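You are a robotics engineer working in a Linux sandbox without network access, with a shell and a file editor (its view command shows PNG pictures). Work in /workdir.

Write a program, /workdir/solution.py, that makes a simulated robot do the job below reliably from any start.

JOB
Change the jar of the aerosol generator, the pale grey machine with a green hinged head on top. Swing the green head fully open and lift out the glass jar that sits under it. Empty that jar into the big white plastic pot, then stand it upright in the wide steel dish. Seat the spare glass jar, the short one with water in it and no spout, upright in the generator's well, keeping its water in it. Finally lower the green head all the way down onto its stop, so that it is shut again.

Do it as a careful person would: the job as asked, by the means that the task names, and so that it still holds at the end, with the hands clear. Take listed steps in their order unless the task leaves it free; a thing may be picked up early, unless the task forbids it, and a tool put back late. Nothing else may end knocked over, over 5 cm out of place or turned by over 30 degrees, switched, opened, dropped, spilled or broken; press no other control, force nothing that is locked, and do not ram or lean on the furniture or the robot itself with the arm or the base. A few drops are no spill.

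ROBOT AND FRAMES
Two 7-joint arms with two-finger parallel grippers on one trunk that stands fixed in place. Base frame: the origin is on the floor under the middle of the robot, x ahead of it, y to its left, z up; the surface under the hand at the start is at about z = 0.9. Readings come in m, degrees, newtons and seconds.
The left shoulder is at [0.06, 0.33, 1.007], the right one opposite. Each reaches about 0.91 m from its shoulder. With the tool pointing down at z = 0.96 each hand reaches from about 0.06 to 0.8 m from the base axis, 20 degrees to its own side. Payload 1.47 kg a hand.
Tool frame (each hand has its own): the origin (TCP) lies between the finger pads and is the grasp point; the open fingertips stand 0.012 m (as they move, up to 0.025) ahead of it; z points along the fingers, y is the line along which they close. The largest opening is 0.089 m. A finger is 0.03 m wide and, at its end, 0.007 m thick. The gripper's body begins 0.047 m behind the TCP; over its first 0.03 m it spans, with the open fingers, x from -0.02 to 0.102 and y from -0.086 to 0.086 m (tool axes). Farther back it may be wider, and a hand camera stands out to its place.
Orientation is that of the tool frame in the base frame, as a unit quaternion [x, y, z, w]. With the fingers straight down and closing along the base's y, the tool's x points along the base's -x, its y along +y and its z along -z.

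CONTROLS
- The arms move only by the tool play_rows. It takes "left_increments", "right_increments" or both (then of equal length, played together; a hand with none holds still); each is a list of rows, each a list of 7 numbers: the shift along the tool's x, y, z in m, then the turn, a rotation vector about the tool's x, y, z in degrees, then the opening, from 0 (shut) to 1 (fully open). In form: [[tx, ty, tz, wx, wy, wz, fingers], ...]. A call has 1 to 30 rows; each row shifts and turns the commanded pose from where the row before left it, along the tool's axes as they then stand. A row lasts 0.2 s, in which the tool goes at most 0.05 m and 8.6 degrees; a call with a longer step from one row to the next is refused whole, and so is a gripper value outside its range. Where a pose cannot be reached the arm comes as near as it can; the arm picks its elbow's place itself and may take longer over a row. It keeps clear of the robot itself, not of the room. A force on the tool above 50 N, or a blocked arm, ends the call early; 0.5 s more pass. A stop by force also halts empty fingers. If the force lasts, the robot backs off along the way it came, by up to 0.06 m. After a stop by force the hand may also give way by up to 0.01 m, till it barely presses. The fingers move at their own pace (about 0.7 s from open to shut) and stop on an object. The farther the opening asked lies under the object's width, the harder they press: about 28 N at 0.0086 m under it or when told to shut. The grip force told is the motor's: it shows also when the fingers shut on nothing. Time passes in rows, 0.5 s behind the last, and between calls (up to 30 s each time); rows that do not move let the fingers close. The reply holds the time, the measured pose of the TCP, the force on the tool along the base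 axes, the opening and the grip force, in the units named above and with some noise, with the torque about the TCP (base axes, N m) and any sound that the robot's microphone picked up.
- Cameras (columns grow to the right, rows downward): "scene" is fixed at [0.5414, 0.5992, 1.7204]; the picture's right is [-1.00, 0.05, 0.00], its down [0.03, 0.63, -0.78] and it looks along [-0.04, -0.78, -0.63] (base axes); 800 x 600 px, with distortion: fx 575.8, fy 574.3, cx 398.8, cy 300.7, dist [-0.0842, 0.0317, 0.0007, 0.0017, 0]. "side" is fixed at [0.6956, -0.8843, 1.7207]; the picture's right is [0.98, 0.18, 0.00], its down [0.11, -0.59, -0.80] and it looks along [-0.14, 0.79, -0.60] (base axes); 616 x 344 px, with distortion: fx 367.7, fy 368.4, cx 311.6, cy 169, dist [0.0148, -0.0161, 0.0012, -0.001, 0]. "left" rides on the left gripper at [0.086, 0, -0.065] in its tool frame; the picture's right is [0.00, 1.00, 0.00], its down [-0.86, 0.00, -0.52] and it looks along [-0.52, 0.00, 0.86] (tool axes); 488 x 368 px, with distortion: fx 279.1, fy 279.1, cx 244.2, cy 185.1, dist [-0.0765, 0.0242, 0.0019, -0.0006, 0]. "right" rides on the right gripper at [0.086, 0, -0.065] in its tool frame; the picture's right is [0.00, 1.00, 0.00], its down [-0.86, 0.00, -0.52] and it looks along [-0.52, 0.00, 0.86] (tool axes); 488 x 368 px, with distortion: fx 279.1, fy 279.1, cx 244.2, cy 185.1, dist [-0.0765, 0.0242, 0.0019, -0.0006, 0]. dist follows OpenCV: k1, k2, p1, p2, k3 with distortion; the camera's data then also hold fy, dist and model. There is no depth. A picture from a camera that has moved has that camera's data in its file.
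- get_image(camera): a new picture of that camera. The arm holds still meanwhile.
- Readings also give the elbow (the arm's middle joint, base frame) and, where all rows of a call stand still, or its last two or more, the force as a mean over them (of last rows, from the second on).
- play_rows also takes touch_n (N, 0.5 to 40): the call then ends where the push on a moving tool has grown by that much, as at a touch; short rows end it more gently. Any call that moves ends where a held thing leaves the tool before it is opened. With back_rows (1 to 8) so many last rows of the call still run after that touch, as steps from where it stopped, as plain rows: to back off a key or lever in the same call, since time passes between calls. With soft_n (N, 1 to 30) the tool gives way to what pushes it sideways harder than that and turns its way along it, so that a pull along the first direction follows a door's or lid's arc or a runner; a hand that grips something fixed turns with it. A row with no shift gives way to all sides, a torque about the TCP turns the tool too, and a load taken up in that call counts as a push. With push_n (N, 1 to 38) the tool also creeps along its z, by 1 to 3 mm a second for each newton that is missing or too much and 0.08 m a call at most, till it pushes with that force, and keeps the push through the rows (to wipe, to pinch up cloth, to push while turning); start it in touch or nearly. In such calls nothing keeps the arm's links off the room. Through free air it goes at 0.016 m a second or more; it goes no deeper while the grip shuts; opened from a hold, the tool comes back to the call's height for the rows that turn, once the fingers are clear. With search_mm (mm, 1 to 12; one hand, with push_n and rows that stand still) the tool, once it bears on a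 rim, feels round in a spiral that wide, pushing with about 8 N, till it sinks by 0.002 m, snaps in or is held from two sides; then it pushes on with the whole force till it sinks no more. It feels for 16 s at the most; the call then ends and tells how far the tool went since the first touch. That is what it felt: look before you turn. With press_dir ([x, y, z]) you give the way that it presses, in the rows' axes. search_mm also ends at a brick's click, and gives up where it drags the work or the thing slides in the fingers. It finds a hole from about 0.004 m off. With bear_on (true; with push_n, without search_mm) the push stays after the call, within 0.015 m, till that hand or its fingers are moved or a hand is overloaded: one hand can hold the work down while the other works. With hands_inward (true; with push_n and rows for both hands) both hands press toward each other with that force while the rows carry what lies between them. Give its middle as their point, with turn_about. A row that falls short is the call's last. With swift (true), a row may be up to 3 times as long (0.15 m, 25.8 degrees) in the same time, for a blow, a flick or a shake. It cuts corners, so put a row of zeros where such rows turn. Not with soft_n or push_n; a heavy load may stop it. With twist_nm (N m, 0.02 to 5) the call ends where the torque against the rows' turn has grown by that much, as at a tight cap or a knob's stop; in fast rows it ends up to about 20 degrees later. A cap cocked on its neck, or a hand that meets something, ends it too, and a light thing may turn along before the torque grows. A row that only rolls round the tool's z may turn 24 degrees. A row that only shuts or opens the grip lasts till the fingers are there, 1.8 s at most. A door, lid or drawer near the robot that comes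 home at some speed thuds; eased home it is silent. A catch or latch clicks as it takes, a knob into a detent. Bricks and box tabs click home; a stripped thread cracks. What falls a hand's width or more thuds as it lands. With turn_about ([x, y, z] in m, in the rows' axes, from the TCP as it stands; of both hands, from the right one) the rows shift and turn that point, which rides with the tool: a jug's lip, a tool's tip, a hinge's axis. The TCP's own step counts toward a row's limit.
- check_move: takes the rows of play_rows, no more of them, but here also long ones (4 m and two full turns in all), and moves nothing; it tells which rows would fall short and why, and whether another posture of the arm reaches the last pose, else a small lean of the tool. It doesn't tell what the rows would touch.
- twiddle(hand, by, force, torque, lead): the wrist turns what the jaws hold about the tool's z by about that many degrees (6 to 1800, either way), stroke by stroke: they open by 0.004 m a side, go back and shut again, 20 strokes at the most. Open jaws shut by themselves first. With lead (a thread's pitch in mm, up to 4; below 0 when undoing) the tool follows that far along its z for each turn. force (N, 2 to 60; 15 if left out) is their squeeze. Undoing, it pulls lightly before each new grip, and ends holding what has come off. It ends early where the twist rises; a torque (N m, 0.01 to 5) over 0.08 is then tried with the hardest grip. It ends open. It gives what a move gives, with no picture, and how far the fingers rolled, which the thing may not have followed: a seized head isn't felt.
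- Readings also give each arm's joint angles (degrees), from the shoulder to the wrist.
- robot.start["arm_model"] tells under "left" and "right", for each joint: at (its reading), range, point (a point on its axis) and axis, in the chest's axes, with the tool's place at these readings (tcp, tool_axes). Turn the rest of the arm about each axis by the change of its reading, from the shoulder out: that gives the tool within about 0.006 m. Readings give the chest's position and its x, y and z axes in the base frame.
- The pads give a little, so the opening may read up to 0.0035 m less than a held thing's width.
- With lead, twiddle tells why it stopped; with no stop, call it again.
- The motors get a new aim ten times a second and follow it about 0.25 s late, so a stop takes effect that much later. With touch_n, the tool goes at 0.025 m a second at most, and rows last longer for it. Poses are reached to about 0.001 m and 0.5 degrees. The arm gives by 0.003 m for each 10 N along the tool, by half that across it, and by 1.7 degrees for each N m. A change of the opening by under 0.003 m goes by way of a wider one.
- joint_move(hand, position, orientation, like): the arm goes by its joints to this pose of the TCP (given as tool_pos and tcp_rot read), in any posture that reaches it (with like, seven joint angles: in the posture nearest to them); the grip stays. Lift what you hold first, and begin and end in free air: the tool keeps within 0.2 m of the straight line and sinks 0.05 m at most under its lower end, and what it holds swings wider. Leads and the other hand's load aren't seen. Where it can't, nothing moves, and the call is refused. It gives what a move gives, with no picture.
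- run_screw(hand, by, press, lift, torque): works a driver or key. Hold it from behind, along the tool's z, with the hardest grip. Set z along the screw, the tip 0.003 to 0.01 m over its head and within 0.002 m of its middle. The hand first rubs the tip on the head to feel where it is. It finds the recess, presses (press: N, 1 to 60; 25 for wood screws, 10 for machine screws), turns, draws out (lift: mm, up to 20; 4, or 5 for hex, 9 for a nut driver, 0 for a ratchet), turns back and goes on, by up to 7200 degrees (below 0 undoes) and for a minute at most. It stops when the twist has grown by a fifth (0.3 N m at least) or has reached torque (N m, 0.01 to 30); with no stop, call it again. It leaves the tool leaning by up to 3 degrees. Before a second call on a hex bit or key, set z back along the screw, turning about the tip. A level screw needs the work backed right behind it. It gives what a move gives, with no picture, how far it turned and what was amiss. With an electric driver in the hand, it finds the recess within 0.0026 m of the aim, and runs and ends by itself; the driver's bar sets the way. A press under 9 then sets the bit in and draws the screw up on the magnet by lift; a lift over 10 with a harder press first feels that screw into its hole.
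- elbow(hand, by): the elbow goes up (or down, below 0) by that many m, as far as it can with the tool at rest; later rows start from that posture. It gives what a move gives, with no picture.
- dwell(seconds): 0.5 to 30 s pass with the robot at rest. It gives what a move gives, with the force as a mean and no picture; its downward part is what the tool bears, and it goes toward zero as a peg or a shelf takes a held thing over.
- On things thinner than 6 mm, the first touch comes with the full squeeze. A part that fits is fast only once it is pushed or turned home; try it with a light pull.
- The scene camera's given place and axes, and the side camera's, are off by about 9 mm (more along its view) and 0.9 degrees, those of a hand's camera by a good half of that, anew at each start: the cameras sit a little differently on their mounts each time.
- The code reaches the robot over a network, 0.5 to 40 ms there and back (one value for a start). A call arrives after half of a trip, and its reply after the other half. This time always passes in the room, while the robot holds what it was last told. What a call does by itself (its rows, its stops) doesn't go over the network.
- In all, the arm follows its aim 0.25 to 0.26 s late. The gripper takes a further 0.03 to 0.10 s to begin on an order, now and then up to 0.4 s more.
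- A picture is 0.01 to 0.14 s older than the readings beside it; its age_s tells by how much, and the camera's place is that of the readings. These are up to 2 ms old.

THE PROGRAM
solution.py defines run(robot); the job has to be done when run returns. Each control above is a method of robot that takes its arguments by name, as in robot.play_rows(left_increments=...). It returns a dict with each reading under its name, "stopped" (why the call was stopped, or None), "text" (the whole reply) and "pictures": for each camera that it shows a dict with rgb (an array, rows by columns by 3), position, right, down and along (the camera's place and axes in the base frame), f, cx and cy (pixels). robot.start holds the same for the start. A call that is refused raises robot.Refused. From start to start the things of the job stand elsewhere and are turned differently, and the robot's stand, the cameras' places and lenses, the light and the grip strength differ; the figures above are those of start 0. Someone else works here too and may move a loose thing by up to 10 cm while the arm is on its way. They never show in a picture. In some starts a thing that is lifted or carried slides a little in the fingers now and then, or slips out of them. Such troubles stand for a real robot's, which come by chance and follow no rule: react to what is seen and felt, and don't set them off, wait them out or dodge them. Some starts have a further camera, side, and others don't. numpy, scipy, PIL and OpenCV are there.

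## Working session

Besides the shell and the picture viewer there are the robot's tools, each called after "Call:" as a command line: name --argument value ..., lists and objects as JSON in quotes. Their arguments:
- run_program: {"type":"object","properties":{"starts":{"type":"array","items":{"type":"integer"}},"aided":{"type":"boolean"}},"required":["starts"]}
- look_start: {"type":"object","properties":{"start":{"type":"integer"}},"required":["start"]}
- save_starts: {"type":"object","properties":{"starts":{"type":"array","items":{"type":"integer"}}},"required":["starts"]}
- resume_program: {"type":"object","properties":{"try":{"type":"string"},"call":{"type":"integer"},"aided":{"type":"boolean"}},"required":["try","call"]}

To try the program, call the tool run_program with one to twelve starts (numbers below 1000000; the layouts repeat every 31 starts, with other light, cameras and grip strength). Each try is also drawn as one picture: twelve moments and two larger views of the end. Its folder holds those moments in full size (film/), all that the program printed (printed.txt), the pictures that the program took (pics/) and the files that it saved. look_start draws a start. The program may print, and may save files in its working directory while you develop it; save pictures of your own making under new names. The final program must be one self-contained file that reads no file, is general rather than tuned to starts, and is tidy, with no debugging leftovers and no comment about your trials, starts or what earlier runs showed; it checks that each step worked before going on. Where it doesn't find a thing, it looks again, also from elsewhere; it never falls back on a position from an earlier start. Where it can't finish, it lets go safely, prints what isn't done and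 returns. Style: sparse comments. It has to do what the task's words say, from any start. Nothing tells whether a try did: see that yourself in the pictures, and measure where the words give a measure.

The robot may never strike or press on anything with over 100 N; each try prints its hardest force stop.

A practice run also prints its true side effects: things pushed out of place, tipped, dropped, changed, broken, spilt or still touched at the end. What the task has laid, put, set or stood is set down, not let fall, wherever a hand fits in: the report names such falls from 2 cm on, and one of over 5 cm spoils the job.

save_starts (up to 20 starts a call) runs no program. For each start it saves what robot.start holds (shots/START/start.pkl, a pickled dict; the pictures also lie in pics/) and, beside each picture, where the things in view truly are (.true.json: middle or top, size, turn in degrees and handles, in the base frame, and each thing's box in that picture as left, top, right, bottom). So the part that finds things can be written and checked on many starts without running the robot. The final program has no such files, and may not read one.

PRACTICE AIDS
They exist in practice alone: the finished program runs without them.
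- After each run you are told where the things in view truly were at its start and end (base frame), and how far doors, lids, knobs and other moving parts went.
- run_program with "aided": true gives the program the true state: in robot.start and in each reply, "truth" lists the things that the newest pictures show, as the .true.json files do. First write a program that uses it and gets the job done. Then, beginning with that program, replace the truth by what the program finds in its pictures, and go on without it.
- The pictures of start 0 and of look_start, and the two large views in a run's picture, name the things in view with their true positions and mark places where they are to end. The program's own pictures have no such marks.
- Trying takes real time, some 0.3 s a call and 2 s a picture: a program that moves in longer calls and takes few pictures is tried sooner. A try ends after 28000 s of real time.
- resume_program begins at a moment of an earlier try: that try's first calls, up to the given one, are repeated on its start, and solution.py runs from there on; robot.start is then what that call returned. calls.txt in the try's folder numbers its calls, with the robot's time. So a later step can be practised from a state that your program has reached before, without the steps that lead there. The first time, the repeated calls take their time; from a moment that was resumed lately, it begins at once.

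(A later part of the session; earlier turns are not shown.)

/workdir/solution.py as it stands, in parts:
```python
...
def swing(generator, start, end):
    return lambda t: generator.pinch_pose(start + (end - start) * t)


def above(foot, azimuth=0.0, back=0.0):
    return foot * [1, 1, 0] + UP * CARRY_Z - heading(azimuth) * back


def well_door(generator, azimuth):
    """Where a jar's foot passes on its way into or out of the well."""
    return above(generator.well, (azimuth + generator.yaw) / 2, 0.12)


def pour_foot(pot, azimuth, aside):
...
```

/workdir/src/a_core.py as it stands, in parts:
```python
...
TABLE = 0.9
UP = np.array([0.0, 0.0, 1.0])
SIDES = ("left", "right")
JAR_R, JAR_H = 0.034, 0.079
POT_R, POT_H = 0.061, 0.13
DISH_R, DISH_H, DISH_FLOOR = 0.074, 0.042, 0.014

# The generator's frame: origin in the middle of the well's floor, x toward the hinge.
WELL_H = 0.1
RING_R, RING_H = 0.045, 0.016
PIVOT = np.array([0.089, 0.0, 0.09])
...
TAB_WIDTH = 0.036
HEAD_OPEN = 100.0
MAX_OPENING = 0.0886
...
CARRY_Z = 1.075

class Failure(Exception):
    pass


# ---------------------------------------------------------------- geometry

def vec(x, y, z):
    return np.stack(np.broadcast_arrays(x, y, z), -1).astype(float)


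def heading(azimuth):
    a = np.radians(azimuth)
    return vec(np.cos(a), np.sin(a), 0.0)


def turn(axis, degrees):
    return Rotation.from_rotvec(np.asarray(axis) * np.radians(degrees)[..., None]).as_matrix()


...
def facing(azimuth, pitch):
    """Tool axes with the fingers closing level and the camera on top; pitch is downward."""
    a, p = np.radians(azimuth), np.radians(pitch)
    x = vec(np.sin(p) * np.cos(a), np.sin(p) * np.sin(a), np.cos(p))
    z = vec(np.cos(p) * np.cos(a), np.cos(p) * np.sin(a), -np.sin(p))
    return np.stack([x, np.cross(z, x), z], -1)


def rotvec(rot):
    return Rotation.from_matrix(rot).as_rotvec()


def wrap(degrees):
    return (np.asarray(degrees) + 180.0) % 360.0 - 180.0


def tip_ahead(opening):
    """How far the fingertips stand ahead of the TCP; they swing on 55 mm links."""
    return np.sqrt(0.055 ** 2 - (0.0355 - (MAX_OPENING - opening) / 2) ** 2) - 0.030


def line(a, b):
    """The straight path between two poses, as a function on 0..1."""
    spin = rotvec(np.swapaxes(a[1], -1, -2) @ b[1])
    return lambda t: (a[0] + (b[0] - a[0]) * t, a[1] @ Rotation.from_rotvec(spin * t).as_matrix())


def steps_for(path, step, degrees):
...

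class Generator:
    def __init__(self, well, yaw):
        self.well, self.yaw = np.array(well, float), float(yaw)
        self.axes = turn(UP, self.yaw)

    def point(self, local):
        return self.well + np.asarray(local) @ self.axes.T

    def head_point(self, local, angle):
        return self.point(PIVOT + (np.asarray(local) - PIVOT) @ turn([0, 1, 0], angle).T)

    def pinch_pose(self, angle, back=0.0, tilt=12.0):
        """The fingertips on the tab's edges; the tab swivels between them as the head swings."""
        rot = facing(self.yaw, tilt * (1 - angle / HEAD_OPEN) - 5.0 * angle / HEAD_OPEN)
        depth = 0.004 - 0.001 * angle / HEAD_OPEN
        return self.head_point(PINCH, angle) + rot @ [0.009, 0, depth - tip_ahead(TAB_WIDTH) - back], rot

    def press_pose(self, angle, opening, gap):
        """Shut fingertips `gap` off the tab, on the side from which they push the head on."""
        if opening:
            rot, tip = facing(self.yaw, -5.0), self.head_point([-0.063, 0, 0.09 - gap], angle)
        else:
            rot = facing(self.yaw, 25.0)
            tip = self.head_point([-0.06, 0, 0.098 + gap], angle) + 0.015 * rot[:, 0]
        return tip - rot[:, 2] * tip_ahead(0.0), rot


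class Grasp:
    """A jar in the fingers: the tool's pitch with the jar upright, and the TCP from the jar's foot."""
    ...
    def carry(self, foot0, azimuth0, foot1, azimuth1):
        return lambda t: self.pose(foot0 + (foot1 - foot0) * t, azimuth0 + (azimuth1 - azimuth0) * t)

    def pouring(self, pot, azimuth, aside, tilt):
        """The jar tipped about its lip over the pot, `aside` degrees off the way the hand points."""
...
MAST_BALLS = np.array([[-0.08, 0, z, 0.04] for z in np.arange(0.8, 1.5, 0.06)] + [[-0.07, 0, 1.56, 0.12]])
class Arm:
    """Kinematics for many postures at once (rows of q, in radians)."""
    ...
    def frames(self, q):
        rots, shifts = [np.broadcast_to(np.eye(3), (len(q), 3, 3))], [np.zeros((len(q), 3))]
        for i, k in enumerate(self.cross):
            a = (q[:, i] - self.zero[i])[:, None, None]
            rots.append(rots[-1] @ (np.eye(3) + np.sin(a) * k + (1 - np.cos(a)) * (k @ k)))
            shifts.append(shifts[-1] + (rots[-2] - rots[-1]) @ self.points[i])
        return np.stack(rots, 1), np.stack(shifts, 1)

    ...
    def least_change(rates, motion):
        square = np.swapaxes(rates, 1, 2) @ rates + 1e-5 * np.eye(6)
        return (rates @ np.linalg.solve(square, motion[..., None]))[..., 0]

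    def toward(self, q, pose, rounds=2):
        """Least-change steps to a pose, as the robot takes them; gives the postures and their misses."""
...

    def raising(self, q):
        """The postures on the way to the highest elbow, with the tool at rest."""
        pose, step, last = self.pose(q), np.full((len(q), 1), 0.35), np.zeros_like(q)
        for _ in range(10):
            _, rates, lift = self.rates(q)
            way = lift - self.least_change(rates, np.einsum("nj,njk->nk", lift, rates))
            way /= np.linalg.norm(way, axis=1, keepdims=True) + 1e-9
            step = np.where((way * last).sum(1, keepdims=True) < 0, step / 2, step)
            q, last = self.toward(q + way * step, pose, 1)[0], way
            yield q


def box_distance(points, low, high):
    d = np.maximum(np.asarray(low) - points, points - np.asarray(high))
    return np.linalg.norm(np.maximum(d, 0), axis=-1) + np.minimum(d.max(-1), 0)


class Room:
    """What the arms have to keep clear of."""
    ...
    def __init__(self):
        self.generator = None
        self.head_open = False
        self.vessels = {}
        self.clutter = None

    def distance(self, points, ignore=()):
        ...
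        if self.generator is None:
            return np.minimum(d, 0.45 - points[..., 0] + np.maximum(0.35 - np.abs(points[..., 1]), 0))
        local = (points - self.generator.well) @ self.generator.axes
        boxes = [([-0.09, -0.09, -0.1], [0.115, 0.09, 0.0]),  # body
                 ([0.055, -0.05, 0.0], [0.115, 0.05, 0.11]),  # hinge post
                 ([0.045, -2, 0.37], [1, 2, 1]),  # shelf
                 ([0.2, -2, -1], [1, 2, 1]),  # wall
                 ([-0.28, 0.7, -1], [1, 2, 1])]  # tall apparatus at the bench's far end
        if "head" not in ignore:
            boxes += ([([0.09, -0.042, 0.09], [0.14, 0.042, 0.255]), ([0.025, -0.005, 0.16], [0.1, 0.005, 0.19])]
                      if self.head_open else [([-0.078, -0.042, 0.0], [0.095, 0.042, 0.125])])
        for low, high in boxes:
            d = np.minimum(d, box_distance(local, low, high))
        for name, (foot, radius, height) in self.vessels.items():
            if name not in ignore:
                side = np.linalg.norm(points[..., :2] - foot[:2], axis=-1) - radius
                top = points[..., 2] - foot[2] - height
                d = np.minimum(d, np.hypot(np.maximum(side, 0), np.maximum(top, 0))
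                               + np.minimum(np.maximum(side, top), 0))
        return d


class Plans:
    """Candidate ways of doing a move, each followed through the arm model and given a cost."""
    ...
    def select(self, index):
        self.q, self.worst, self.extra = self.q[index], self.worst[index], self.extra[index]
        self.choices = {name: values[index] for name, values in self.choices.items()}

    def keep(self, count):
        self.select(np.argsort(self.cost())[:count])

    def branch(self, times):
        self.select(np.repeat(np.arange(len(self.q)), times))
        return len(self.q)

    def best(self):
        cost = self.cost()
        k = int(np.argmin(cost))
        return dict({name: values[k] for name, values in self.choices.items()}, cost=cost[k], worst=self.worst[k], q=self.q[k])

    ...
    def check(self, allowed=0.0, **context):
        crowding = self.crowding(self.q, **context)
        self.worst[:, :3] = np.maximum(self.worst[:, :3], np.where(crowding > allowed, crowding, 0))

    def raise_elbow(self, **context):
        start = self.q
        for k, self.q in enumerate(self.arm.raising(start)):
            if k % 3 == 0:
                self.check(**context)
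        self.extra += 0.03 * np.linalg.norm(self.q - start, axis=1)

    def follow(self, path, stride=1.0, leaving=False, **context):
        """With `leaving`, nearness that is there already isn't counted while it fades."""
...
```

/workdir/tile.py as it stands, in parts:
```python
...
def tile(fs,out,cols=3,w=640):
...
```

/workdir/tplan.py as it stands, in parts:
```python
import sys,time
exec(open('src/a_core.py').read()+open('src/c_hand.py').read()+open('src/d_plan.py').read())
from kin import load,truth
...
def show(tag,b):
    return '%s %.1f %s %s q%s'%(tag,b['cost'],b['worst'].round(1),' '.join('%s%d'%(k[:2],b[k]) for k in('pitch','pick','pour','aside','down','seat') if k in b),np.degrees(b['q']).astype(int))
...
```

```bash
cd /workdir; python3 - <<'EOF'
s=open('src/a_core.py').read()
a=s.index("    def raising(self, q):");b=s.index("def box_distance")
s=s[:a]+'''    def raising(self, q):
        """The postures on the elbow's way up, with the tool at rest; it stops just short of the top."""
        pose, postures, heights = self.pose(q), [], []
        for _ in range(11):
            rots, shifts = self.frames(q)
            postures.append(q)
            heights.append(rots[:, 3, 2] @ self.points[3] + shifts[:, 3, 2])
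            _, rates, lift = self.rates(q)
            way = lift - self.least_change(rates, np.einsum("nj,njk->nk", lift, rates))
            q = self.toward(q + 0.25 * way / (np.linalg.norm(way, axis=1, keepdims=True) + 1e-9), pose, 1)[0]
        left = np.max(heights, 0) - heights
        last = np.argmax(left < 0.0035, 0) * (left[0] > 0.005)
        return [np.array(postures)[last * k // 3, np.arange(len(q))] for k in (1, 2, 3)]


'''+s[b:]
s=s.replace('''        for k, self.q in enumerate(self.arm.raising(start)):
            if k % 3 == 0:
                self.check(**context)
''','''        for self.q in self.arm.raising(start):
            self.check(**context)
''')
s=s.replace("        self.head_open = False\n","")
s=s.replace('''        if "head" not in ignore:
            boxes += ([([0.09, -0.042, 0.09], [0.14, 0.042, 0.255]), ([0.025, -0.005, 0.16], [0.1, 0.005, 0.19])]
                      if self.head_open else [([-0.078, -0.042, 0.0], [0.095, 0.042, 0.125])])
        for low, high in boxes:
            d = np.minimum(d, box_distance(local, low, high))
''','''        for low, high in boxes:
            d = np.minimum(d, box_distance(local, low, high))
        if "head" not in ignore:
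            local = PIVOT + (local - PIVOT) @ turn([0, 1, 0], self.generator.angle)
            d = np.minimum(d, box_distance(local, [-0.078, -0.042, 0.08], [0.095, 0.042, 0.125]))
            d = np.minimum(d, box_distance(local, [0.011, -0.005, 0.014], [0.021, 0.005, 0.08]))  # dip tube
''')
s=s.replace('''    def __init__(self, well, yaw):
        self.well, self.yaw = np.array(well, float), float(yaw)''','''    def __init__(self, well, yaw, angle=0.0):
        self.well, self.yaw, self.angle = np.array(well, float), float(yaw), float(angle)''')
s=s.replace("azimuth0 + (azimuth1 - azimuth0) * t)","azimuth0 + wrap(azimuth1 - azimuth0) * t)")
s=s.replace('''class Failure(Exception):
    pass
''','''class Failure(Exception):
    pass


class Slipped(Exception):
    pass
''')
s=s.replace('''    def pinch_pose(self''','''    def view_pose(self, angle):
        t = angle / HEAD_OPEN
        return self.point([-0.14 + 0.11 * t, 0, 0.17 + 0.065 * t]), facing(self.yaw, 24.0 - 21.0 * t)

    def pinch_pose(self''')
s=s.replace('''    def press_pose(self, angle, opening, gap):
        """Shut fingertips `gap` off the tab, on the side from which they push the head on."""
        if opening:
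            rot, tip = facing(self.yaw, -5.0), self.head_point([-0.063, 0, 0.09 - gap], angle)
        else:
            rot = facing(self.yaw, 25.0)
            tip = self.head_point([-0.06, 0, 0.098 + gap], angle) + 0.015 * rot[:, 0]
        return tip - rot[:, 2] * tip_ahead(0.0), rot
''','''    def swing(self, start, end):
        return lambda t: self.pinch_pose(start + (end - start) * t)

    def press_pose(self, stop, gap):
        """Shut fingertips `gap` off the head where it lies on a stop, on the side that pushes it there."""
        if stop == HEAD_OPEN:
            rot, edge = facing(self.yaw, -5.0), self.head_point([-0.042, 0, 0.085 - gap], stop)
        else:
            rot, edge = facing(self.yaw, 25.0), self.head_point([-0.06, 0, 0.098 + gap], stop)
        return edge + rot @ [0.015, 0, -tip_ahead(0.0)], rot
''')
s=s.replace('''    def point(self, local):''','''    def door(self, azimuth):
        """Where a jar's foot passes on its way into or out of the well."""
        return above(self.well, self.yaw + wrap(azimuth - self.yaw) / 2, 0.12)

    def point(self, local):''')
s=s.replace('''class Generator:''','''def above(foot, azimuth=0.0, back=0.0):
    return foot * [1, 1, 0] + UP * CARRY_Z - heading(azimuth) * back


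def pour_foot(pot, azimuth, aside):
    return pot + UP * (POT_H + 0.025) - heading(azimuth + aside) * (JAR_R + 0.012)


class Generator:''')
s=s.replace('''        for name, (foot, radius, height) in self.vessels.items():
            if name not in ignore:
''','''        for name, foot in self.feet.items():
            if name not in ignore:
                radius, height = SIZES[name]
''').replace("self.vessels = {}","self.feet = {}")
s=s.replace('''DISH_R, DISH_H, DISH_FLOOR = 0.074, 0.042, 0.014
''','''DISH_R, DISH_H, DISH_FLOOR = 0.074, 0.042, 0.014
OLD, SPARE, POT, DISH = "old jar", "spare jar", "pot", "dish"
SIZES = {OLD: (JAR_R, JAR_H), SPARE: (JAR_R, JAR_H), POT: (POT_R, POT_H), DISH: (DISH_R, DISH_H)}
''')
open('src/a_core.py','w').write(s)
EOF
cat > src/c_hand.py <<'EOF'


# ---------------------------------------------------------------- one hand

class Hand:
    PARKED = np.radians([-70.0, -25.0, 0.0, 85.0, 0.0, 115.0, 0.0])

    def __init__(self, job, side):
        self.job, self.robot, self.side = job, job.robot, side
        self.arm = Arm(job.robot.start, side)
        self.fingers = 1.0
        self.aim = self.pose
        self.parked = False
        self.grasp = None

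    def read(self, name):
        return np.array(self.job.reading[f"{self.side}_{name}"], float)

    @property
    def pose(self):
        return self.read("tool_pos"), Rotation.from_quat(self.read("tcp_rot")).as_matrix()

    @property
    def q(self):
        return np.radians(self.read("joint angles"))

    @property
    def opening(self):
        return float(self.read("opening"))

    @property
    def azimuth(self):
        across = self.aim[1][:, 1]
        return float(np.degrees(np.arctan2(across[0], -across[1])))

    @property
    def foot(self):
        return self.aim[0] - self.grasp.pose(0.0, self.azimuth)[0]

    def balls(self, q=None):
        return np.c_[self.arm.balls((self.q if q is None else q)[None])[0], self.arm.radii]

    def shifted(self, shift):
        return self.aim[0] + shift, self.aim[1]

    def backed(self, distance):
        return self.shifted(-self.aim[1][:, 2] * distance)

    def call(self, control, **arguments):
        self.job.reading = control(**arguments)
        if self.grasp and self.opening < 2 * JAR_R - 0.007:
            self.grasp, self.aim = None, self.pose
            raise Slipped
        return self.job.reading["stopped"]

    def rest(self, seconds=0.5):
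        self.call(self.robot.dwell, seconds=seconds)

    def play(self, rows, **options):
        return self.call(self.robot.play_rows, **{self.side + "_increments": rows}, **options)

    def set_fingers(self, width):
        self.fingers = float(np.clip(width / MAX_OPENING, 0, 1))
        self.play([[0, 0, 0, 0, 0, 0, self.fingers]] * 3)

    def raise_elbow(self):
        if self.call(self.robot.elbow, hand=self.side, by=0.3):
            self.aim = self.pose

    def rows(self, path, step, degrees):
        count = steps_for(path, step, degrees)
        times = np.linspace(0, 1, count + 1)
        if count > 2:
            pace = np.r_[0.3, 0.7, np.ones(count - 1), 0.7, 0.3]
            times = np.r_[0, np.cumsum(pace)] / pace.sum()
        poses = [self.aim] + [path(t) for t in times[1:]]
        rows = []
        for a, b in zip(poses, poses[1:]):
            piece = line(a, b)
            parts = steps_for(piece, 0.049, 8.5)
            for k in range(parts):
                (p0, r0), (p1, r1) = piece(k / parts), piece((k + 1) / parts)
                row = [*(r0.T @ (p1 - p0)), *np.degrees(rotvec(r0.T @ r1)), self.fingers]
                rows.append(([float(v) for v in row], (p1, r1)))
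        return rows

    def move(self, path, step=0.03, degrees=6.0, touch=None):
        """Follows a path (or goes straight to a pose); tells whether it got to the end."""
        rows = self.rows(path if callable(path) else line(self.aim, path), step, degrees)
        options = {"touch_n": touch} if touch else {}
        for k in range(0, len(rows), 30):
            stopped = self.play([row for row, _ in rows[k:k + 30]], **options)
            self.aim = rows[k:k + 30][-1][1]
            p, rot = self.pose
            if (stopped or "out of reach" in self.job.reading["text"] or np.linalg.norm(p - self.aim[0]) > 0.012
                    or np.linalg.norm(rotvec(rot.T @ self.aim[1])) > 0.1):
                self.rest()
                self.aim = self.pose
                return False
        return True

    def must(self, path, **options):
        if not self.move(path, **options):
            raise Failure(f"the {self.side} arm was stopped on its way")

    def carrying(self, foot, azimuth=None):
        return self.grasp.carry(self.foot, self.azimuth, foot, self.azimuth if azimuth is None else azimuth)

    def travel(self, plan):
        self.parked = False
        for name in ("via", "entry"):
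            if not self.move((plan[name], plan[name + " axes"]), step=0.045, degrees=8.0):
                return False
            self.raise_elbow()
        return not plan["descent"] or self.move(self.shifted(-UP * plan["descent"]))
EOF
cat > src/d_plan.py <<'EOF'


# ---------------------------------------------------------------- ways of doing each step

class Planner:
    POUR_TILT = 118.0
    STAND_OFF = 0.09

    def __init__(self, job):
        self.job, self.room, self.rng = job, job.room, job.rng

    def plans(self, hand, count, other_parked, **choices):
        other = self.job.other(hand)
        others = np.r_[other.balls(other.PARKED if other_parked and not other.parked else None), MAST_BALLS]
        choices = {name: np.broadcast_to(v, (count,) + np.shape(v)[1:]) for name, v in choices.items()}
        return Plans(hand.arm, self.room, others, np.tile(hand.q, (count, 1)), **choices)

    def travel(self, hand, goal, count, descent=0.0, other_parked=True, **choices):
        """Ways to the goal poses by a random waypoint, with the elbow raised there and over the goal."""
        entry = np.broadcast_to(goal[0] + UP * descent, (count, 3)), np.broadcast_to(goal[1], (count, 3, 3))
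        p, rot = line(hand.aim, entry)(0.5)
        noise = self.rng.normal(size=(count, 5)) * self.rng.uniform(0, 1, (count, 1))
        p[:, 2] = np.maximum(p[:, 2], self.rng.uniform(1.12, 1.3, count))
        via = (p + noise[:, :3] * [0.1, 0.12, 0.03],
               turn(UP, noise[:, 3] * 150) @ rot @ turn([0, 1, 0], noise[:, 4] * 35))
        plans = self.plans(hand, count, other_parked, descent=descent, **choices)
        plans.choices.update({"via": via[0], "via axes": via[1], "entry": entry[0], "entry axes": entry[1]})
        plans.follow(line(hand.aim, via), 1.8, leaving=True)
        plans.keep(count * 2 // 3)
        plans.raise_elbow()
        plans.follow(line((plans["via"], plans["via axes"]), (plans["entry"], plans["entry axes"])), 1.8)
        plans.keep(count // 3)
        plans.raise_elbow()
        entry = plans["entry"], plans["entry axes"]
        plans.follow(line(entry, (entry[0] - UP * descent, entry[1])))
        return plans

    def park(self, hand):
        plans = self.travel(hand, hand.arm.pose(hand.PARKED[None]), 240, other_parked=False)
        plans.extra += 0.3 * np.linalg.norm(plans.q - hand.PARKED, axis=1)
        return plans.best()

    def unwind(self, hand):
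        """A way to some free pose in which the joints are less wound up."""
        count = 450
        places = hand.arm.shoulder + self.rng.uniform([0.15, -0.2, 0.2], [0.35, 0.2, 0.35], (count, 3))
        axes = facing(self.rng.uniform(-180, 180, count), self.rng.uniform(20, 90, count))
        plans = self.travel(hand, (places, axes), count, other_parked=False)
        plans.extra += 0.5 * np.linalg.norm(plans.q - hand.PARKED, axis=1)
        return plans.best()

    def view(self, hand, pose):
        return self.travel(hand, pose, 240, other_parked=False).best()

    def head(self, stop, hand, chosen=None):
        gen = self.room.generator
        view, near = gen.view_pose(gen.angle), gen.pinch_pose(gen.angle, 0.05)
        plans = self.plans(hand, 1, False) if chosen else self.travel(hand, view, 300)
        for path in (line(view, near), line(near, gen.pinch_pose(gen.angle)), gen.swing(gen.angle, stop),
                     line(gen.pinch_pose(stop), gen.view_pose(stop))):
            plans.follow(path, ignore=("head",))
        return plans.best()

    def errand(self, name, hand, chosen=None):
        """Picking up a jar and all that is still to do with it; with `chosen`, by that grasp from close by."""
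        gen, foot = self.room.generator, self.room.feet[name]
        in_well = foot[2] > TABLE + WELL_H / 2
        if chosen:
            plans = self.plans(hand, 1, False, pick=chosen["pick"], pitch=chosen["pitch"])
            plans.follow(line(hand.aim, Grasp(chosen["pitch"]).pose(foot, chosen["pick"], 0.1)), leaving=True)
        else:
            count = 1200
            pick = gen.yaw + self.rng.uniform(-1, 1, count) * (38 if in_well else 160)
            pitch = self.rng.uniform(25, 36, count)
            plans = self.travel(hand, Grasp(pitch).pose(foot, pick, 0.1), count, 0.1, pick=pick, pitch=pitch)
        grasp = Grasp(plans["pitch"])
        plans.follow(line(grasp.pose(foot, plans["pick"], 0.1), grasp.pose(foot, plans["pick"])), ignore=(name,))
        plans.extra += 0.002 * (plans["pitch"] - 31) ** 2
        plans.keep(100)
        plans.choices.update(foot=np.tile(foot, (len(plans.q), 1)), azimuth=plans["pick"])
        self.carry(plans, foot + UP * 0.03, plans["pick"], name, low=True)
        self.carry(plans, gen.door(plans["pick"]) if in_well else above(foot), plans["pick"], name, low=True)
        plans.keep(50)
        return self.onward(plans, name)

    def holding(self, hand):
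        return self.plans(hand, 1, False, pitch=hand.grasp.pitch, foot=hand.foot[None], azimuth=hand.azimuth)

    def onward(self, plans, name):
        if name == SPARE:
            self.seat(plans)
        else:
            if not self.job.emptied:
                self.pour(plans, self.room.feet[POT])
            self.set_down(plans, self.room.feet[DISH] + UP * DISH_FLOOR, name)
        return plans.best()

    def carry(self, plans, foot, azimuth, *ignore, low=False):
        foot = np.broadcast_to(foot, plans["foot"].shape)
        path = Grasp(plans["pitch"]).carry(plans["foot"], plans["azimuth"], foot, azimuth)
        plans.follow(path, ignore=ignore, loaded=True if low else "clear")
        plans.choices.update(foot=foot, azimuth=azimuth)

    def pour(self, plans, pot):
        count = plans.branch(900)
        plans.choices.update(pour=plans["azimuth"] + self.rng.uniform(-150, 150, count),
                             aside=self.rng.uniform(-75, 75, count))
        self.carry(plans, above(pot, plans["pour"], self.STAND_OFF + JAR_R), plans["pour"], OLD)
        plans.keep(400)
        plans.raise_elbow(ignore=(OLD,), loaded=True)
        self.carry(plans, pour_foot(pot, plans["pour"], plans["aside"]), plans["pour"], OLD, low=True)
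        for a, b in ((0.0, self.POUR_TILT), (self.POUR_TILT, 0.0)):
            grasp = Grasp(plans["pitch"])
            plans.follow(lambda t: grasp.pouring(pot, plans["pour"], plans["aside"], a + (b - a) * t),
                         ignore=(OLD,), loaded=True)
            plans.keep(40)
        self.carry(plans, above(plans["foot"]), plans["pour"], OLD, low=True)

    def set_down(self, plans, place, name):
        count = plans.branch(560)
        plans.choices["down"] = plans["azimuth"] + self.rng.uniform(-170, 170, count)
        self.carry(plans, above(place, plans["down"], self.STAND_OFF), plans["down"], name)
        plans.keep(200)
        plans.raise_elbow(ignore=(name,), loaded=True)
        self.carry(plans, above(place), plans["down"], name)
        self.carry(plans, place, plans["down"], name, DISH, low=True)
        grasp = Grasp(plans["pitch"])
        left = grasp.pose(place, plans["down"], 0.1)
        plans.follow(line(grasp.pose(place, plans["down"]), left), ignore=(name, DISH))
        plans.follow(line(left, (left[0] + UP * 0.07, left[1])), ignore=(name, DISH))

    def seat(self, plans):
        gen = self.room.generator
        count = plans.branch(400)
        azimuth = plans.choices["seat"] = gen.yaw + self.rng.uniform(-40, 40, count)
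        self.carry(plans, gen.door(azimuth), azimuth, SPARE)
        plans.raise_elbow(ignore=(SPARE,), loaded=True)
        self.carry(plans, gen.well + UP * 0.03, azimuth, SPARE, low=True)
        self.carry(plans, gen.well, azimuth, SPARE, low=True)
        grasp = Grasp(plans["pitch"])
        plans.follow(line(grasp.pose(gen.well, azimuth), grasp.pose(gen.well, azimuth, 0.1)), ignore=(SPARE,))
EOF
python3 - <<'EOF'
s=open('/workdir/src/a_core.py').read()
s=s.replace('''    def branch(self, times):
        self.select(np.repeat(np.arange(len(self.q)), times))
        return len(self.q)''','''    def branch(self, count):
        self.select(np.arange(count) % len(self.q))
        return count''')
open('/workdir/src/a_core.py','w').write(s)
EOF
cat > src/e_job.py <<'EOF'


# ---------------------------------------------------------------- the job

class Job:
    TRIES = 4

    def __init__(self, robot):
        self.robot, self.reading = robot, robot.start
        self.rng = np.random.default_rng(0)
        self.room = Room()
        self.hands = [Hand(self, side) for side in SIDES]
        self.planner = Planner(self)
        self.eyes = Eyes(self)
        self.emptied = False

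    def other(self, hand):
        return self.hands[1 - self.hands.index(hand)]

    def go(self, hand, way):
        for _ in range(self.TRIES):
            plan = way(hand)
            if plan["cost"] < Plans.TOO_COSTLY and hand.travel(plan):
                return True
            plan = self.planner.unwind(hand)
            if plan["worst"][:3].max() < 1:
                hand.travel(plan)
        return False

    def park(self, hand):
        if not (hand.parked or self.go(hand, self.planner.park)):
            raise Failure(f"no free way for the {hand.side} arm")
        hand.parked = True

    def reach(self, way):
        """Brings the better hand to where a step begins; gives it with its plan from there."""
        well = self.room.generator.well
        hands = [hand for hand in self.hands if np.linalg.norm((well - hand.arm.shoulder)[:2]) < 0.86]
        if not hands:
            raise Failure("the generator is out of reach")
        for _ in range(self.TRIES):
            plans = {hand: way(hand) for hand in hands}
            hand = min(hands, key=lambda h: plans[h]["cost"] + 0.3 * h.parked)
            self.park(self.other(hand))
            if plans[hand]["cost"] >= Plans.TOO_COSTLY:
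                self.park(hand)
            elif hand.travel(plans[hand]):
                plan = way(hand, plans[hand])
                if plan["cost"] < min(plans[hand]["cost"] + 2.0, Plans.TOO_COSTLY):
                    return hand, plan
        raise Failure("no free way for either arm")

    def survey(self):
        self.room.generator = self.eyes.first_glance()
        for hand in sorted(self.hands, key=lambda h: -abs(h.aim[0][1])):
            self.park(hand)
        self.eyes.take("scene")
        middle = self.room.generator.well[1]
        for hand in self.hands:
            sign = np.sign(hand.arm.shoulder[1])
            for x, y, azimuth, pitch in ((0.3, 0.42, 20, 50), (0.44, 0.24, -25, 62), (0.3, 0.05, 0, 36)):
                y = np.clip(middle + sign * y, hand.arm.shoulder[1] - 0.36, hand.arm.shoulder[1] + 0.36)
                pose = vec(x, y, 1.28), facing(sign * azimuth, pitch)
                if self.go(hand, lambda h: self.planner.view(h, pose)):
                    self.eyes.take(hand.side)
            self.park(hand)
        self.eyes.survey()

    def swing_head(self, stop):
        for _ in range(self.TRIES):
            hand, _ = self.reach(lambda *how: self.planner.head(stop, *how))
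            gen = self.eyes.head(hand)
            if abs(gen.angle - stop) > 5 and self.pinch(hand):
                gen = self.room.generator
                hand.move(gen.swing(gen.angle, np.clip(stop, 1.0, HEAD_OPEN - 1.5)), step=0.015)
                hand.set_fingers(TAB_WIDTH + 0.014)
                hand.must(hand.backed(0.04))
                gen.angle = stop
            pressed = abs(gen.angle - stop) <= 5 and self.press_home(hand, stop)
            hand.set_fingers(MAX_OPENING)
            hand.must(gen.view_pose(gen.angle))
            if abs(self.eyes.head(hand).angle - stop) < 3 and pressed:
                self.room.generator.angle = stop
                return
        raise Failure("the head didn't reach its stop")

    def pinch(self, hand):
        gen = self.room.generator
        hand.must(gen.pinch_pose(gen.angle, 0.05))
        gen = self.eyes.head(hand)
        hand.set_fingers(TAB_WIDTH + 0.02)
        hand.must(gen.pinch_pose(gen.angle, 0.025))
        hand.move(gen.pinch_pose(gen.angle), step=0.004, touch=8)
        if np.linalg.norm(hand.pose[0] - gen.pinch_pose(gen.angle)[0]) < 0.005:
            hand.set_fingers(TAB_WIDTH - 0.005)
            if hand.opening > TAB_WIDTH - 0.003:
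                return True
            hand.set_fingers(TAB_WIDTH + 0.02)
        hand.must(hand.backed(0.04))
        return False

    def press_home(self, hand, stop):
        gen = self.room.generator
        hand.set_fingers(0.0)
        if stop < HEAD_OPEN:
            hand.must(hand.shifted(UP * 0.03))
        hand.must(gen.press_pose(stop, 0.02))
        hand.move(gen.press_pose(stop, -0.006), step=0.002, touch=5)
        off = np.linalg.norm(hand.pose[0] - gen.press_pose(stop, 0.0)[0])
        hand.must(gen.press_pose(stop, 0.025))
        return off < 0.005

    def take(self, name):
        for _ in range(self.TRIES):
            hand, plan = self.reach(lambda *how: self.planner.errand(name, *how))
            if self.close_in(hand, name, plan):
                return hand
        raise Failure(f"the {name} couldn't be gripped")

    def close_in(self, hand, name, plan):
        grasp, azimuth = Grasp(plan["pitch"]), plan["pick"]
        for _ in range(2 * self.TRIES):
            foot = self.eyes.find(name, hand)
            p, rot = grasp.pose(foot, azimuth)
            off = rot.T @ (p - hand.aim[0])
            if np.hypot(off[0], off[1]) > 0.007:
                if off[2] < 0.09:
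                    hand.must(hand.backed(min(0.1 - off[2], 0.06)))
                if self.planner.errand(name, hand, plan)["cost"] > min(plan["cost"] + 2.0, Plans.TOO_COSTLY):
                    hand.must(hand.shifted(UP * 0.08))
                    return False
                hand.must(grasp.pose(foot, azimuth, 0.1))
            elif off[2] > 0.07:
                hand.must(grasp.pose(foot, azimuth, 0.05))
            elif not hand.move((p, rot), touch=5):
                hand.must(hand.backed(0.06))
            else:
                hand.set_fingers(2 * JAR_R - 0.013)
                if abs(hand.opening - 2 * JAR_R) < 0.004:
                    hand.grasp = grasp
                    return True
                hand.set_fingers(MAX_OPENING)
                hand.must(hand.backed(0.1))
        return False

    def lift(self, hand, name):
        gen, foot = self.room.generator, hand.foot
        self.eyes.held(hand, name)
        hand.must(hand.carrying(foot + UP * 0.03), step=0.01)
        hand.must(hand.carrying(gen.door(hand.azimuth) if foot[2] > TABLE + WELL_H / 2 else above(foot)))
        self.eyes.held(hand, name)

    def onward(self, hand, name):
        for _ in range(self.TRIES):
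            plan = self.planner.onward(self.planner.holding(hand), name)
            if plan["cost"] < Plans.TOO_COSTLY:
                return plan
        raise Failure(f"no free way on with the {name}")

    def still_there(self, name, hand):
        before = self.room.feet[name]
        return np.linalg.norm(self.eyes.find(name, hand) - before) < 0.025

    def empty(self, hand):
        feet = self.room.feet
        for _ in range(self.TRIES):
            plan = self.onward(hand, OLD)
            azimuth, aside = plan["pour"], plan["aside"]
            hand.must(hand.carrying(above(feet[POT], azimuth, Planner.STAND_OFF + JAR_R), azimuth))
            hand.raise_elbow()
            if not self.still_there(POT, hand):
                continue
            hand.must(hand.carrying(pour_foot(feet[POT], azimuth, aside)))
            if self.still_there(POT, hand):
                self.pour(hand, feet[POT], azimuth, aside)
                self.emptied = True
            hand.must(hand.carrying(above(hand.foot)))
            if self.emptied:
                self.eyes.held(hand, OLD)
                return
        raise Failure("the old jar couldn't be emptied")

    def pour(self, hand, pot, azimuth, aside):
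        def tipping(a, b):
            return lambda t: hand.grasp.pouring(pot, azimuth, aside, a + (b - a) * t)

        hand.must(tipping(0, 45))
        hand.must(tipping(45, Planner.POUR_TILT), degrees=2.5)
        hand.rest(3.0)
        hand.must(tipping(Planner.POUR_TILT, 0))

    def lower(self, hand, foot):
        """Lowers the jar till it stands; gives how far over the expected place that was."""
        hand.must(hand.carrying(foot + UP * 0.025))
        if hand.move(hand.carrying(foot - UP * 0.015), step=0.003, touch=4):
            return -np.inf
        return hand.foot[2] - foot[2]

    def let_go(self, hand, name):
        self.room.feet[name], hand.grasp = hand.foot, None
        hand.set_fingers(MAX_OPENING)
        hand.must(hand.backed(0.1))

    def stand_in_dish(self, hand):
        feet = self.room.feet
        for _ in range(self.TRIES):
            azimuth = self.onward(hand, OLD)["down"]
            hand.must(hand.carrying(above(feet[DISH], azimuth, Planner.STAND_OFF), azimuth))
            hand.raise_elbow()
            if not self.still_there(DISH, hand):
                continue
            hand.must(hand.carrying(above(feet[DISH])))
            hand.must(hand.carrying(feet[DISH] + UP * (DISH_H + 0.03)))
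            if self.still_there(DISH, hand) and abs(self.lower(hand, feet[DISH] + UP * DISH_FLOOR)) < 0.012:
                self.let_go(hand, OLD)
                self.eyes.find(OLD, hand)
                hand.must(hand.shifted(UP * 0.07))
                return
            hand.must(hand.carrying(above(hand.foot)))
        raise Failure("the old jar found no stand in the dish")

    def seat(self, hand):
        azimuth = self.onward(hand, SPARE)["seat"]
        hand.must(hand.carrying(self.room.generator.door(azimuth), azimuth))
        hand.raise_elbow()
        for _ in range(self.TRIES):
            self.eyes.held(hand, SPARE)
            well = self.room.generator.well
            hand.must(hand.carrying(well + UP * 0.03))
            self.eyes.held(hand, SPARE)
            if abs(self.lower(hand, well)) < 0.007:
                self.let_go(hand, SPARE)
                self.eyes.find(SPARE, hand)
                return
            hand.must(hand.carrying(well + UP * 0.03))
        raise Failure("the spare jar didn't go into the well")

    def handle(self, name):
        for _ in range(self.TRIES):
            hand = self.take(name)
            try:
                self.lift(hand, name)
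                if name == SPARE:
                    return self.seat(hand)
                if not self.emptied:
                    self.empty(hand)
                return self.stand_in_dish(hand)
            except Slipped:
                self.eyes.lost(hand, name)
                raise Failure(f"the {name} slipped out")

    def run(self):
        self.survey()
        self.swing_head(HEAD_OPEN)
        self.handle(OLD)
        self.handle(SPARE)
        self.swing_head(0.0)
        for hand in self.hands:
            self.park(hand)
EOF
cat > dev_truth.py <<'EOF'

import pickle,time,sys
np.set_printoptions(precision=4,suppress=True,linewidth=200)
NAMES={POT:'waste water pot',DISH:'steel parts dish',SPARE:'spare jar',OLD:'generator jar'}
def true_clutter(W):
    g=np.stack(np.meshgrid(*[np.arange(n) for n in Room.SHAPE],indexing='ij'),-1)*Room.CELL+Room.CORNER+Room.CELL/2-W*[1,1,0]
    occ=np.zeros(Room.SHAPE,bool)
    for x,y,r,z in[(-.205,.29,.038,.995),(-.185,.4,.03,.96),(-.225,.505,.03,.925),(-.065,.28,.042,1.045),(.045,.37,.055,1.17),(-.125,-.15,.025,.98),(-.21,-.47,.06,1),(-.19,-.565,.06,1),(-.185,-.38,.06,1),(.13,.12,.04,1.12),(.1,.25,.03,1.15)]:
        occ|=(np.hypot(g[...,0]-x,g[...,1]-y)<r)&(g[...,2]<z)
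    occ|=box_distance(g,[-.06,-.42,0],[.12,-.21,1.03])<0
    occ|=box_distance(g,[-.08,.47,0],[.2,.7,1.25])<0
    return (ndimage.distance_transform_edt(~occ)*Room.CELL-Room.CELL/2).astype(np.float32)
class Eyes:
    def __init__(s,job): s.job=job;s.room=job.room;s.upd=job.robot.upd;s.T=job.robot.T
    def take(s,cam): s.job.robot.get_image(camera=cam)
    def first_glance(s): return Generator(s.T['well of the generator']['top'],0)
    def foot(s,n):
        t=s.T[NAMES[n]];return np.array(t['centre'][:2]+[round(t['foot_top_z'][0],3) if 'jar' in n else TABLE])
    def survey(s):
        s.room.clutter=true_clutter(s.room.generator.well)
        for n in NAMES: s.room.feet[n]=s.foot(n)
    def head(s,h):
        s.take(h.side);s.room.generator.angle=s.T['generator head']['now'];return s.room.generator
    def find(s,n,h):
        s.take(h.side);s.room.feet[n]=s.foot(n);return s.room.feet[n]
    def held(s,h,n):
        s.take(h.side);t=s.T[NAMES[n]];p=h.pose[0];d=p-np.array(t['centre']);g=h.grasp
        g.ahead=float(d@heading(h.azimuth));g.height=float(d[2]+JAR_H/2)
        print('  held',n,'ahead %.1f height %.1f'%(g.ahead*1e3,g.height*1e3),'tilt',t['tilt'],'op',h.opening)
    def lost(s,h,n):
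        s.take(h.side);s.take('scene');print('LOST',s.T[NAMES[n]])
EOF
cat > dev_wrap.py <<'EOF'

import pickle,time,sys
np.set_printoptions(precision=4,suppress=True,linewidth=200)
def stack():
    f=sys._getframe(2);n=[]
    while f:
        if f.f_code.co_name not in('run','<lambda>','call','play','must','<module>','_run_code','_run_module_code','run_path','_run_module_as_main','w','f'): n.append(f.f_code.co_name)
        f=f.f_back
    return '.'.join(n[::-1])
class Spy:
    def __init__(s,r):
        s.r=r;s.start=r.start;s.Refused=r.Refused;s.T={};s.log=[];s.last=r.start;s.job=None;s.n=0;s.upd(r.start)
        s.log.append(dict(tag='start',start={k:v for k,v in r.start.items()},truth=dict(s.T)))
    def upd(s,r):
        for t in r.get('truth',[]):
            o=s.T.get(t['name'])
            held=s.job and any(h.grasp for h in s.job.hands) and 'jar' in t['name']
            if o and 'centre' in t and t['name']!='generator head' and not held and np.linalg.norm(np.subtract(t['centre'],o['centre']))>.004 and not('jar' in t['name'] and o.get('held')):
                print('!! MOVED',t['name'],o['centre'],t['centre'],t.get('tilt'),'t',s.last['time_s'],'call',s.n)
            s.T[t['name']]=dict(t,held=bool(held))
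    def get_image(s,camera):
        r=s.r.get_image(camera=camera);s.n+=1;s.upd(r);g=[h.grasp for h in s.job.hands if h.grasp]
        s.log.append(dict(tag=stack(),n=s.n,cam=camera,pic=r['pictures'][camera],truth=dict(s.T),seen=[t['name'] for t in r.get('truth',[])],reading={k:v for k,v in s.last.items() if k not in('pictures','truth','arm_model')},grasp=g and dict(vars(g[0])),
            feet=dict(s.job.room.feet),gen=s.job.room.generator and dict(vars(s.job.room.generator))))
        return r
    def __getattr__(s,name):
        def f(**k):
            r=getattr(s.r,name)(**k);s.n+=1
            if 'time_s' in r: s.last=r
            s.upd(r)
            extra=[l for l in r['text'].split('\n') if l and not l.startswith(('left_','right_','time_s','chest','left joints','right joints')) and l!=r['stopped']]
            if r['stopped'] or extra:
                side='left' if 'left_increments' in k or k.get('hand')=='left' else 'right';st=r['stopped'] or ''
                print(' *',s.n,stack(),'t',r['time_s'],side[0],r[side+'_tool_pos'],'op',r[side+'_opening'],'TOUCH' if 'as much as was asked' in st else st,[e for e in extra if 'as much as was' not in e])
            return r
        return f
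def spy_method(cls,name,show):
    o=getattr(cls,name)
    def w(self,*a,**k):
        r=o(self,*a,**k);show(self,r,*a);return r
    setattr(cls,name,w)
def pl(b): return '%.1f %s %s'%(b['cost'],b['worst'].round(1).tolist(),' '.join('%s%d'%(k[:3],b[k]) for k in('pitch','pick','pour','aside','down','seat') if k in b))
spy_method(Job,'reach',lambda j,r,*a:print('reach',j.robot.n,r[0].side,pl(r[1])))
spy_method(Job,'onward',lambda j,r,*a:r['cost']>1 and print('onward',j.robot.n,pl(r)))
spy_method(Job,'pinch',lambda j,r,h:print('  pinch',r,h.opening,h.read('ft_force')))
spy_method(Job,'press_home',lambda j,r,h,st:print('  press',r))
spy_method(Job,'lower',lambda j,r,*a:print('  lower %.1f mm'%(r*1000)))
spy_method(Planner,'unwind',lambda j,r,*a:print('  UNWIND',pl(r)))
def run(robot):
    s=Spy(robot);s.job=j=Job(s);t=time.process_time()
    try: j.run()
    except Failure as e: print('FAILURE',e)
    finally: pickle.dump(s.log,open('log.pkl','wb'));print('cpu %.0f'%(time.process_time()-t),'pics',len(s.log))
EOF
cat src/a_core.py src/c_hand.py src/d_plan.py src/e_job.py dev_truth.py dev_wrap.py > solution.py; python3 -m pyflakes solution.py 2>&1 | head; python3 -c "exec(open('solution.py').read())"
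```

```text
python3.13: No module named pyflakes
```

Call:
run_program --starts '[12,22]' --aided true

```text
start 12: the program ran to its end; ended at 279 s after 160 calls; force stops 0; side effects: none; picture: runs/014_start12/film.png
truly, at the start (base frame, m): generator head middle [0.824, 0.16, 1.091], turned to -0.0 degrees (shut 0.0, open 100.0); generator jar middle [0.805, 0.16, 1.039], turned -90.0 degrees; waste water pot middle [0.338, -0.129, 0.965], turned 99.0 degrees; steel parts dish middle [0.348, 0.171, 0.921], turned 157.0 degrees; spare jar middle [0.576, 0.358, 0.939], turned 94.0 degrees; well of the generator top [0.805, 0.16, 1.0], turned -90.0 degrees; absolute filter middle [0.595, -0.31, 0.95], turned -86.0 degrees; coarse filter middle [0.615, -0.405, 0.95], turned -99.0 degrees; clogged filter middle [0.62, -0.22, 0.95], turned -77.0 degrees
truly, at the end (base frame, m): generator head middle [0.824, 0.16, 1.091], turned to -0.0 degrees (shut 0.0, open 100.0); generator jar middle [0.35, 0.172, 0.953], turned 146.0 degrees; waste water pot middle [0.338, -0.129, 0.965], turned 99.0 degrees; steel parts dish middle [0.348, 0.171, 0.921], turned 157.0 degrees; spare jar middle [0.804, 0.16, 1.039], turned 51.0 degrees; well of the generator top [0.805, 0.16, 1.0], turned -90.0 degrees
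truly, parts that move: generator head turns from 0 (shut) to 100 (open) degrees: -0 at the start, -0 to 100 on the way, -0 at the end; cleaner spray trigger turns from 0 (shut) to 20 (open) degrees: -0 at the start, -0 to -0 on the way, -0 at the end; generator switch turns from -12 (shut) to 12 (open) degrees: -12 at the start, -12 to -12 on the way, -12 at the end; lab balance tare button slides from 0 (shut) to 2 (open) mm: -0 at the start, -0 to -0 on the way, -0 at the end; lab balance side door slides from 0 (shut) to 108 (open) mm: 0 at the start, 0 to 0 on the way, 0 at the end; fan switch turns from -12 (shut) to 12 (open) degrees: -12 at the start, -12 to -12 on the way, -12 at the end; fan speed dial turns from -120 (shut) to 120 (open) degrees: -120 at the start, -120 to -120 on the way, -120 at the end
.902] 0 t 188.2 call 105
!! MOVED memory card [0.67, -0.115, 0.902] [0.58, -0.13, 0.902] 0 t 190.1 call 106
!! MOVED memory card [0.58, -0.13, 0.902] [0.67, -0.115, 0.902] 0 t 198.8 call 109
!! MOVED memory card [0.67, -0.115, 0.902] [0.58, -0.13, 0.902] 0 t 199.7 call 110
!! MOVED memory card [0.58, -0.13, 0.902] [0.67, -0.115, 0.902] 0 t 199.7 call 110
 * 110 handle.take.reach.travel.raise_elbow t 199.7 l [0.51, 0.0282, 1.1448] op 0.0887  ['left hand out of reach, approached as far as the arm can: row 1']
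 * 112 handle.take.reach.travel.raise_elbow t 206.1 l [0.5546, 0.2703, 1.1008] op 0.0887  ['left hand out of reach, approached as far as the arm can: row 1']
reach 113 left 0.0 [0.0, 0.0, 0.0, 0.0] pit29 pic76 sea32
  held spare jar ahead -3.4 height 52.2 tilt 0 op 0.0678
  held spare jar ahead -2.9 height 52.1 tilt 0 op 0.0678
!! MOVED memory card [0.67, -0.115, 0.902] [0.58, -0.13, 0.902] 0 t 222.1 call 123
!! MOVED memory card [0.58, -0.13, 0.902] [0.67, -0.115, 0.902] 0 t 222.9 call 124
!! MOVED memory card [0.67, -0.115, 0.902] [0.58, -0.13, 0.902] 0 t 222.9 call 124
 * 124 handle.seat.raise_elbow t 222.9 l [0.6876, 0.1246, 1.1265] op 0.0678  ['left hand out of reach, approached as far as the arm can: row 1']
!! MOVED memory card [0.58, -0.13, 0.902] [0.67, -0.115, 0.902] 0 t 222.9 call 125
!! MOVED memory card [0.67, -0.115, 0.902] [0.58, -0.13, 0.902] 0 t 222.9 call 125
  held spare jar ahead -2.8 height 52.0 tilt 0 op 0.0678
  held spare jar ahead -3.7 height 52.0 tilt 0 op 0.0678
 * 129 handle.seat.lower.move t 229.2 l [0.8018, 0.1584, 1.0518] op 0.0678 TOUCH []
  lower -0.2 mm
!! MOVED memory card [0.58, -0.13, 0.902] [0.67, -0.115, 0.902] 0 t 233.5 call 132
 * 135 swing_head.reach.travel.raise_elbow t 237.7 l [0.7434, 0.1702, 1.243] op 0.0885  ['left hand out of reach, approached as far as the arm can: row 1']
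 * 137 swing_head.reach.travel.raise_elbow t 239.4 l [0.7736, 0.1596, 1.2353] op 0.0885  ['left hand out of reach, approached as far as the arm can: row 1']
reach 137 left 0.2 [0.0, 0.0, 0.0, 0.4] 
  pinch True 0.036 [-1.1 -1.6  0.1]
 * 151 swing_head.press_home.move t 263.7 l [0.7288, 0.16, 1.1218] op 0.0002 TOUCH []
  press True
 * 158 park.go.travel.raise_elbow t 274.6 l [0.4105, 0.3753, 1.2324] op 0.0886  ['left hand out of reach, approached as far as the arm can: row 1']
 * 160 park.go.travel.raise_elbow t 279.1 l [0.1551, 0.5903, 1.2948] op 0.0886  ['left hand out of reach, approached as far as the arm can: row 1']
cpu 27 pics 31

start 22: the program ran to its end; ended at 273 s after 160 calls; force stops 0; side effects: none; picture: runs/014_start22/film.png
truly, at the start (base frame, m): generator head middle [0.724, -0.34, 1.091], turned to -0.0 degrees (shut 0.0, open 100.0); generator jar middle [0.705, -0.34, 1.039], turned -90.0 degrees; waste water pot middle [0.329, -0.556, 0.965], turned -162.0 degrees; steel parts dish middle [0.323, -0.278, 0.921], turned 117.0 degrees; spare jar middle [0.254, -0.056, 0.939], turned 53.0 degrees; well of the generator top [0.705, -0.34, 1.0], turned -90.0 degrees; lab oven heat dial middle [0.509, 0.475, 0.972], turned to 0.0 degrees (shut 0.0, open 270.0); lab oven door middle [0.527, 0.631, 1.255], turned to 0.0 degrees (shut 0.0, open 110.0); stirring spoon middle [0.54, 0.31, 0.907], turned -83.0 degrees; weighing dish middle [0.48, 0.165, 0.912], turned -90.0 degrees
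truly, at the end (base frame, m): generator head middle [0.724, -0.34, 1.091], turned to -0.0 degrees (shut 0.0, open 100.0); generator jar middle [0.322, -0.275, 0.953], turned -133.0 degrees; waste water pot middle [0.329, -0.556, 0.965], turned -162.0 degrees; steel parts dish middle [0.323, -0.278, 0.921], turned 117.0 degrees; spare jar middle [0.704, -0.341, 1.039], turned -49.0 degrees; well of the generator top [0.705, -0.34, 1.0], turned -90.0 degrees; lab oven door middle [0.527, 0.631, 1.255], turned to 0.0 degrees (shut 0.0, open 110.0)
truly, parts that move: generator head turns from 0 (shut) to 100 (open) degrees: -0 at the start, -0 to 100 on the way, -0 at the end; lab oven heat dial turns from 0 (shut) to 270 (open) degrees: 0 at the start, 0 to 0 on the way, 0 at the end; lab oven door turns from 0 (shut) to 110 (open) degrees: 0 at the start, 0 to 0 on the way, 0 at the end; cleaner spray trigger turns from 0 (shut) to 20 (open) degrees: -0 at the start, -0 to -0 on the way, -0 at the end; lab balance tare button slides from 0 (shut) to 2 (open) mm: -0 at the start, -0 to -0 on the way, -0 at the end; lab balance side door slides from 0 (shut) to 108 (open) mm: 0 at the start, 0 to 0 on the way, 0 at the end; fan speed dial turns from -120 (shut) to 120 (open) degrees: -120 at the start, -120 to -120 on the way, -120 at the end; fan switch turns from -12 (shut) to 12 (open) degrees: -12 at the start, -12 to -12 on the way, -12 at the end
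9  ['right hand out of reach, approached as far as the arm can: row 1']
 * 112 handle.take.reach.travel.raise_elbow t 199.5 r [0.323, -0.1183, 1.0957] op 0.0889  ['right hand out of reach, approached as far as the arm can: row 1']
reach 113 right 0.1 [0.0, 0.0, 0.0, 0.0] pit26 pic138 sea32
  held spare jar ahead -2.6 height 51.0 tilt 0 op 0.0676
  held spare jar ahead -3.2 height 78.1 tilt 0 op 0.0676
!! MOVED memory card [0.48, -0.63, 0.902] [0.57, -0.615, 0.902] 0 t 217.3 call 123
!! MOVED memory card [0.57, -0.615, 0.902] [0.48, -0.63, 0.902] 0 t 217.3 call 123
!! MOVED memory card [0.48, -0.63, 0.902] [0.57, -0.615, 0.902] 0 t 218.1 call 124
!! MOVED memory card [0.57, -0.615, 0.902] [0.48, -0.63, 0.902] 0 t 218.1 call 124
 * 124 handle.seat.raise_elbow t 218.1 r [0.5874, -0.3761, 1.1525] op 0.0676  ['right hand out of reach, approached as far as the arm can: row 1']
!! MOVED memory card [0.48, -0.63, 0.902] [0.57, -0.615, 0.902] 0 t 218.1 call 125
!! MOVED memory card [0.57, -0.615, 0.902] [0.48, -0.63, 0.902] 0 t 218.1 call 125
  held spare jar ahead -3.3 height 78.0 tilt 0 op 0.0676
  held spare jar ahead -2.5 height 78.6 tilt 1 op 0.0673
 * 129 handle.seat.lower.move t 224.0 r [0.7023, -0.3422, 1.0793] op 0.0673 TOUCH []
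  lower 0.7 mm
!! MOVED memory card [0.48, -0.63, 0.902] [0.57, -0.615, 0.902] 0 t 228.4 call 132
 * 135 swing_head.reach.travel.raise_elbow t 232.6 r [0.6396, -0.4028, 1.3195] op 0.0883  ['right hand out of reach, approached as far as the arm can: row 1']
 * 137 swing_head.reach.travel.raise_elbow t 235.1 r [0.6742, -0.3401, 1.2341] op 0.0883  ['right hand out of reach, approached as far as the arm can: row 1']
reach 137 right 0.0 [0.0, 0.0, 0.0, 0.0] 
  pinch True 0.0362 [-0.4 -2.4  0.2]
 * 151 swing_head.press_home.move t 259.7 r [0.6281, -0.34, 1.1219] op 0.0 TOUCH ['heard: thud']
  press True
!! MOVED memory card [0.57, -0.615, 0.902] [0.48, -0.63, 0.902] 0 t 269.0 call 157
!! MOVED memory card [0.48, -0.63, 0.902] [0.57, -0.615, 0.902] 0 t 269.0 call 157
!! MOVED memory card [0.57, -0.615, 0.902] [0.48, -0.63, 0.902] 0 t 269.9 call 158
!! MOVED memory card [0.48, -0.63, 0.902] [0.57, -0.615, 0.902] 0 t 269.9 call 158
 * 158 park.go.travel.raise_elbow t 269.9 r [0.4708, -0.5184, 1.2986] op 0.0887  ['right hand out of reach, approached as far as the arm can: row 1']
 * 160 park.go.travel.raise_elbow t 273.4 r [0.1565, -0.591, 1.2963] op 0.0887  ['right hand out of reach, approached as far as the arm can: row 1']
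cpu 28 pics 31
```

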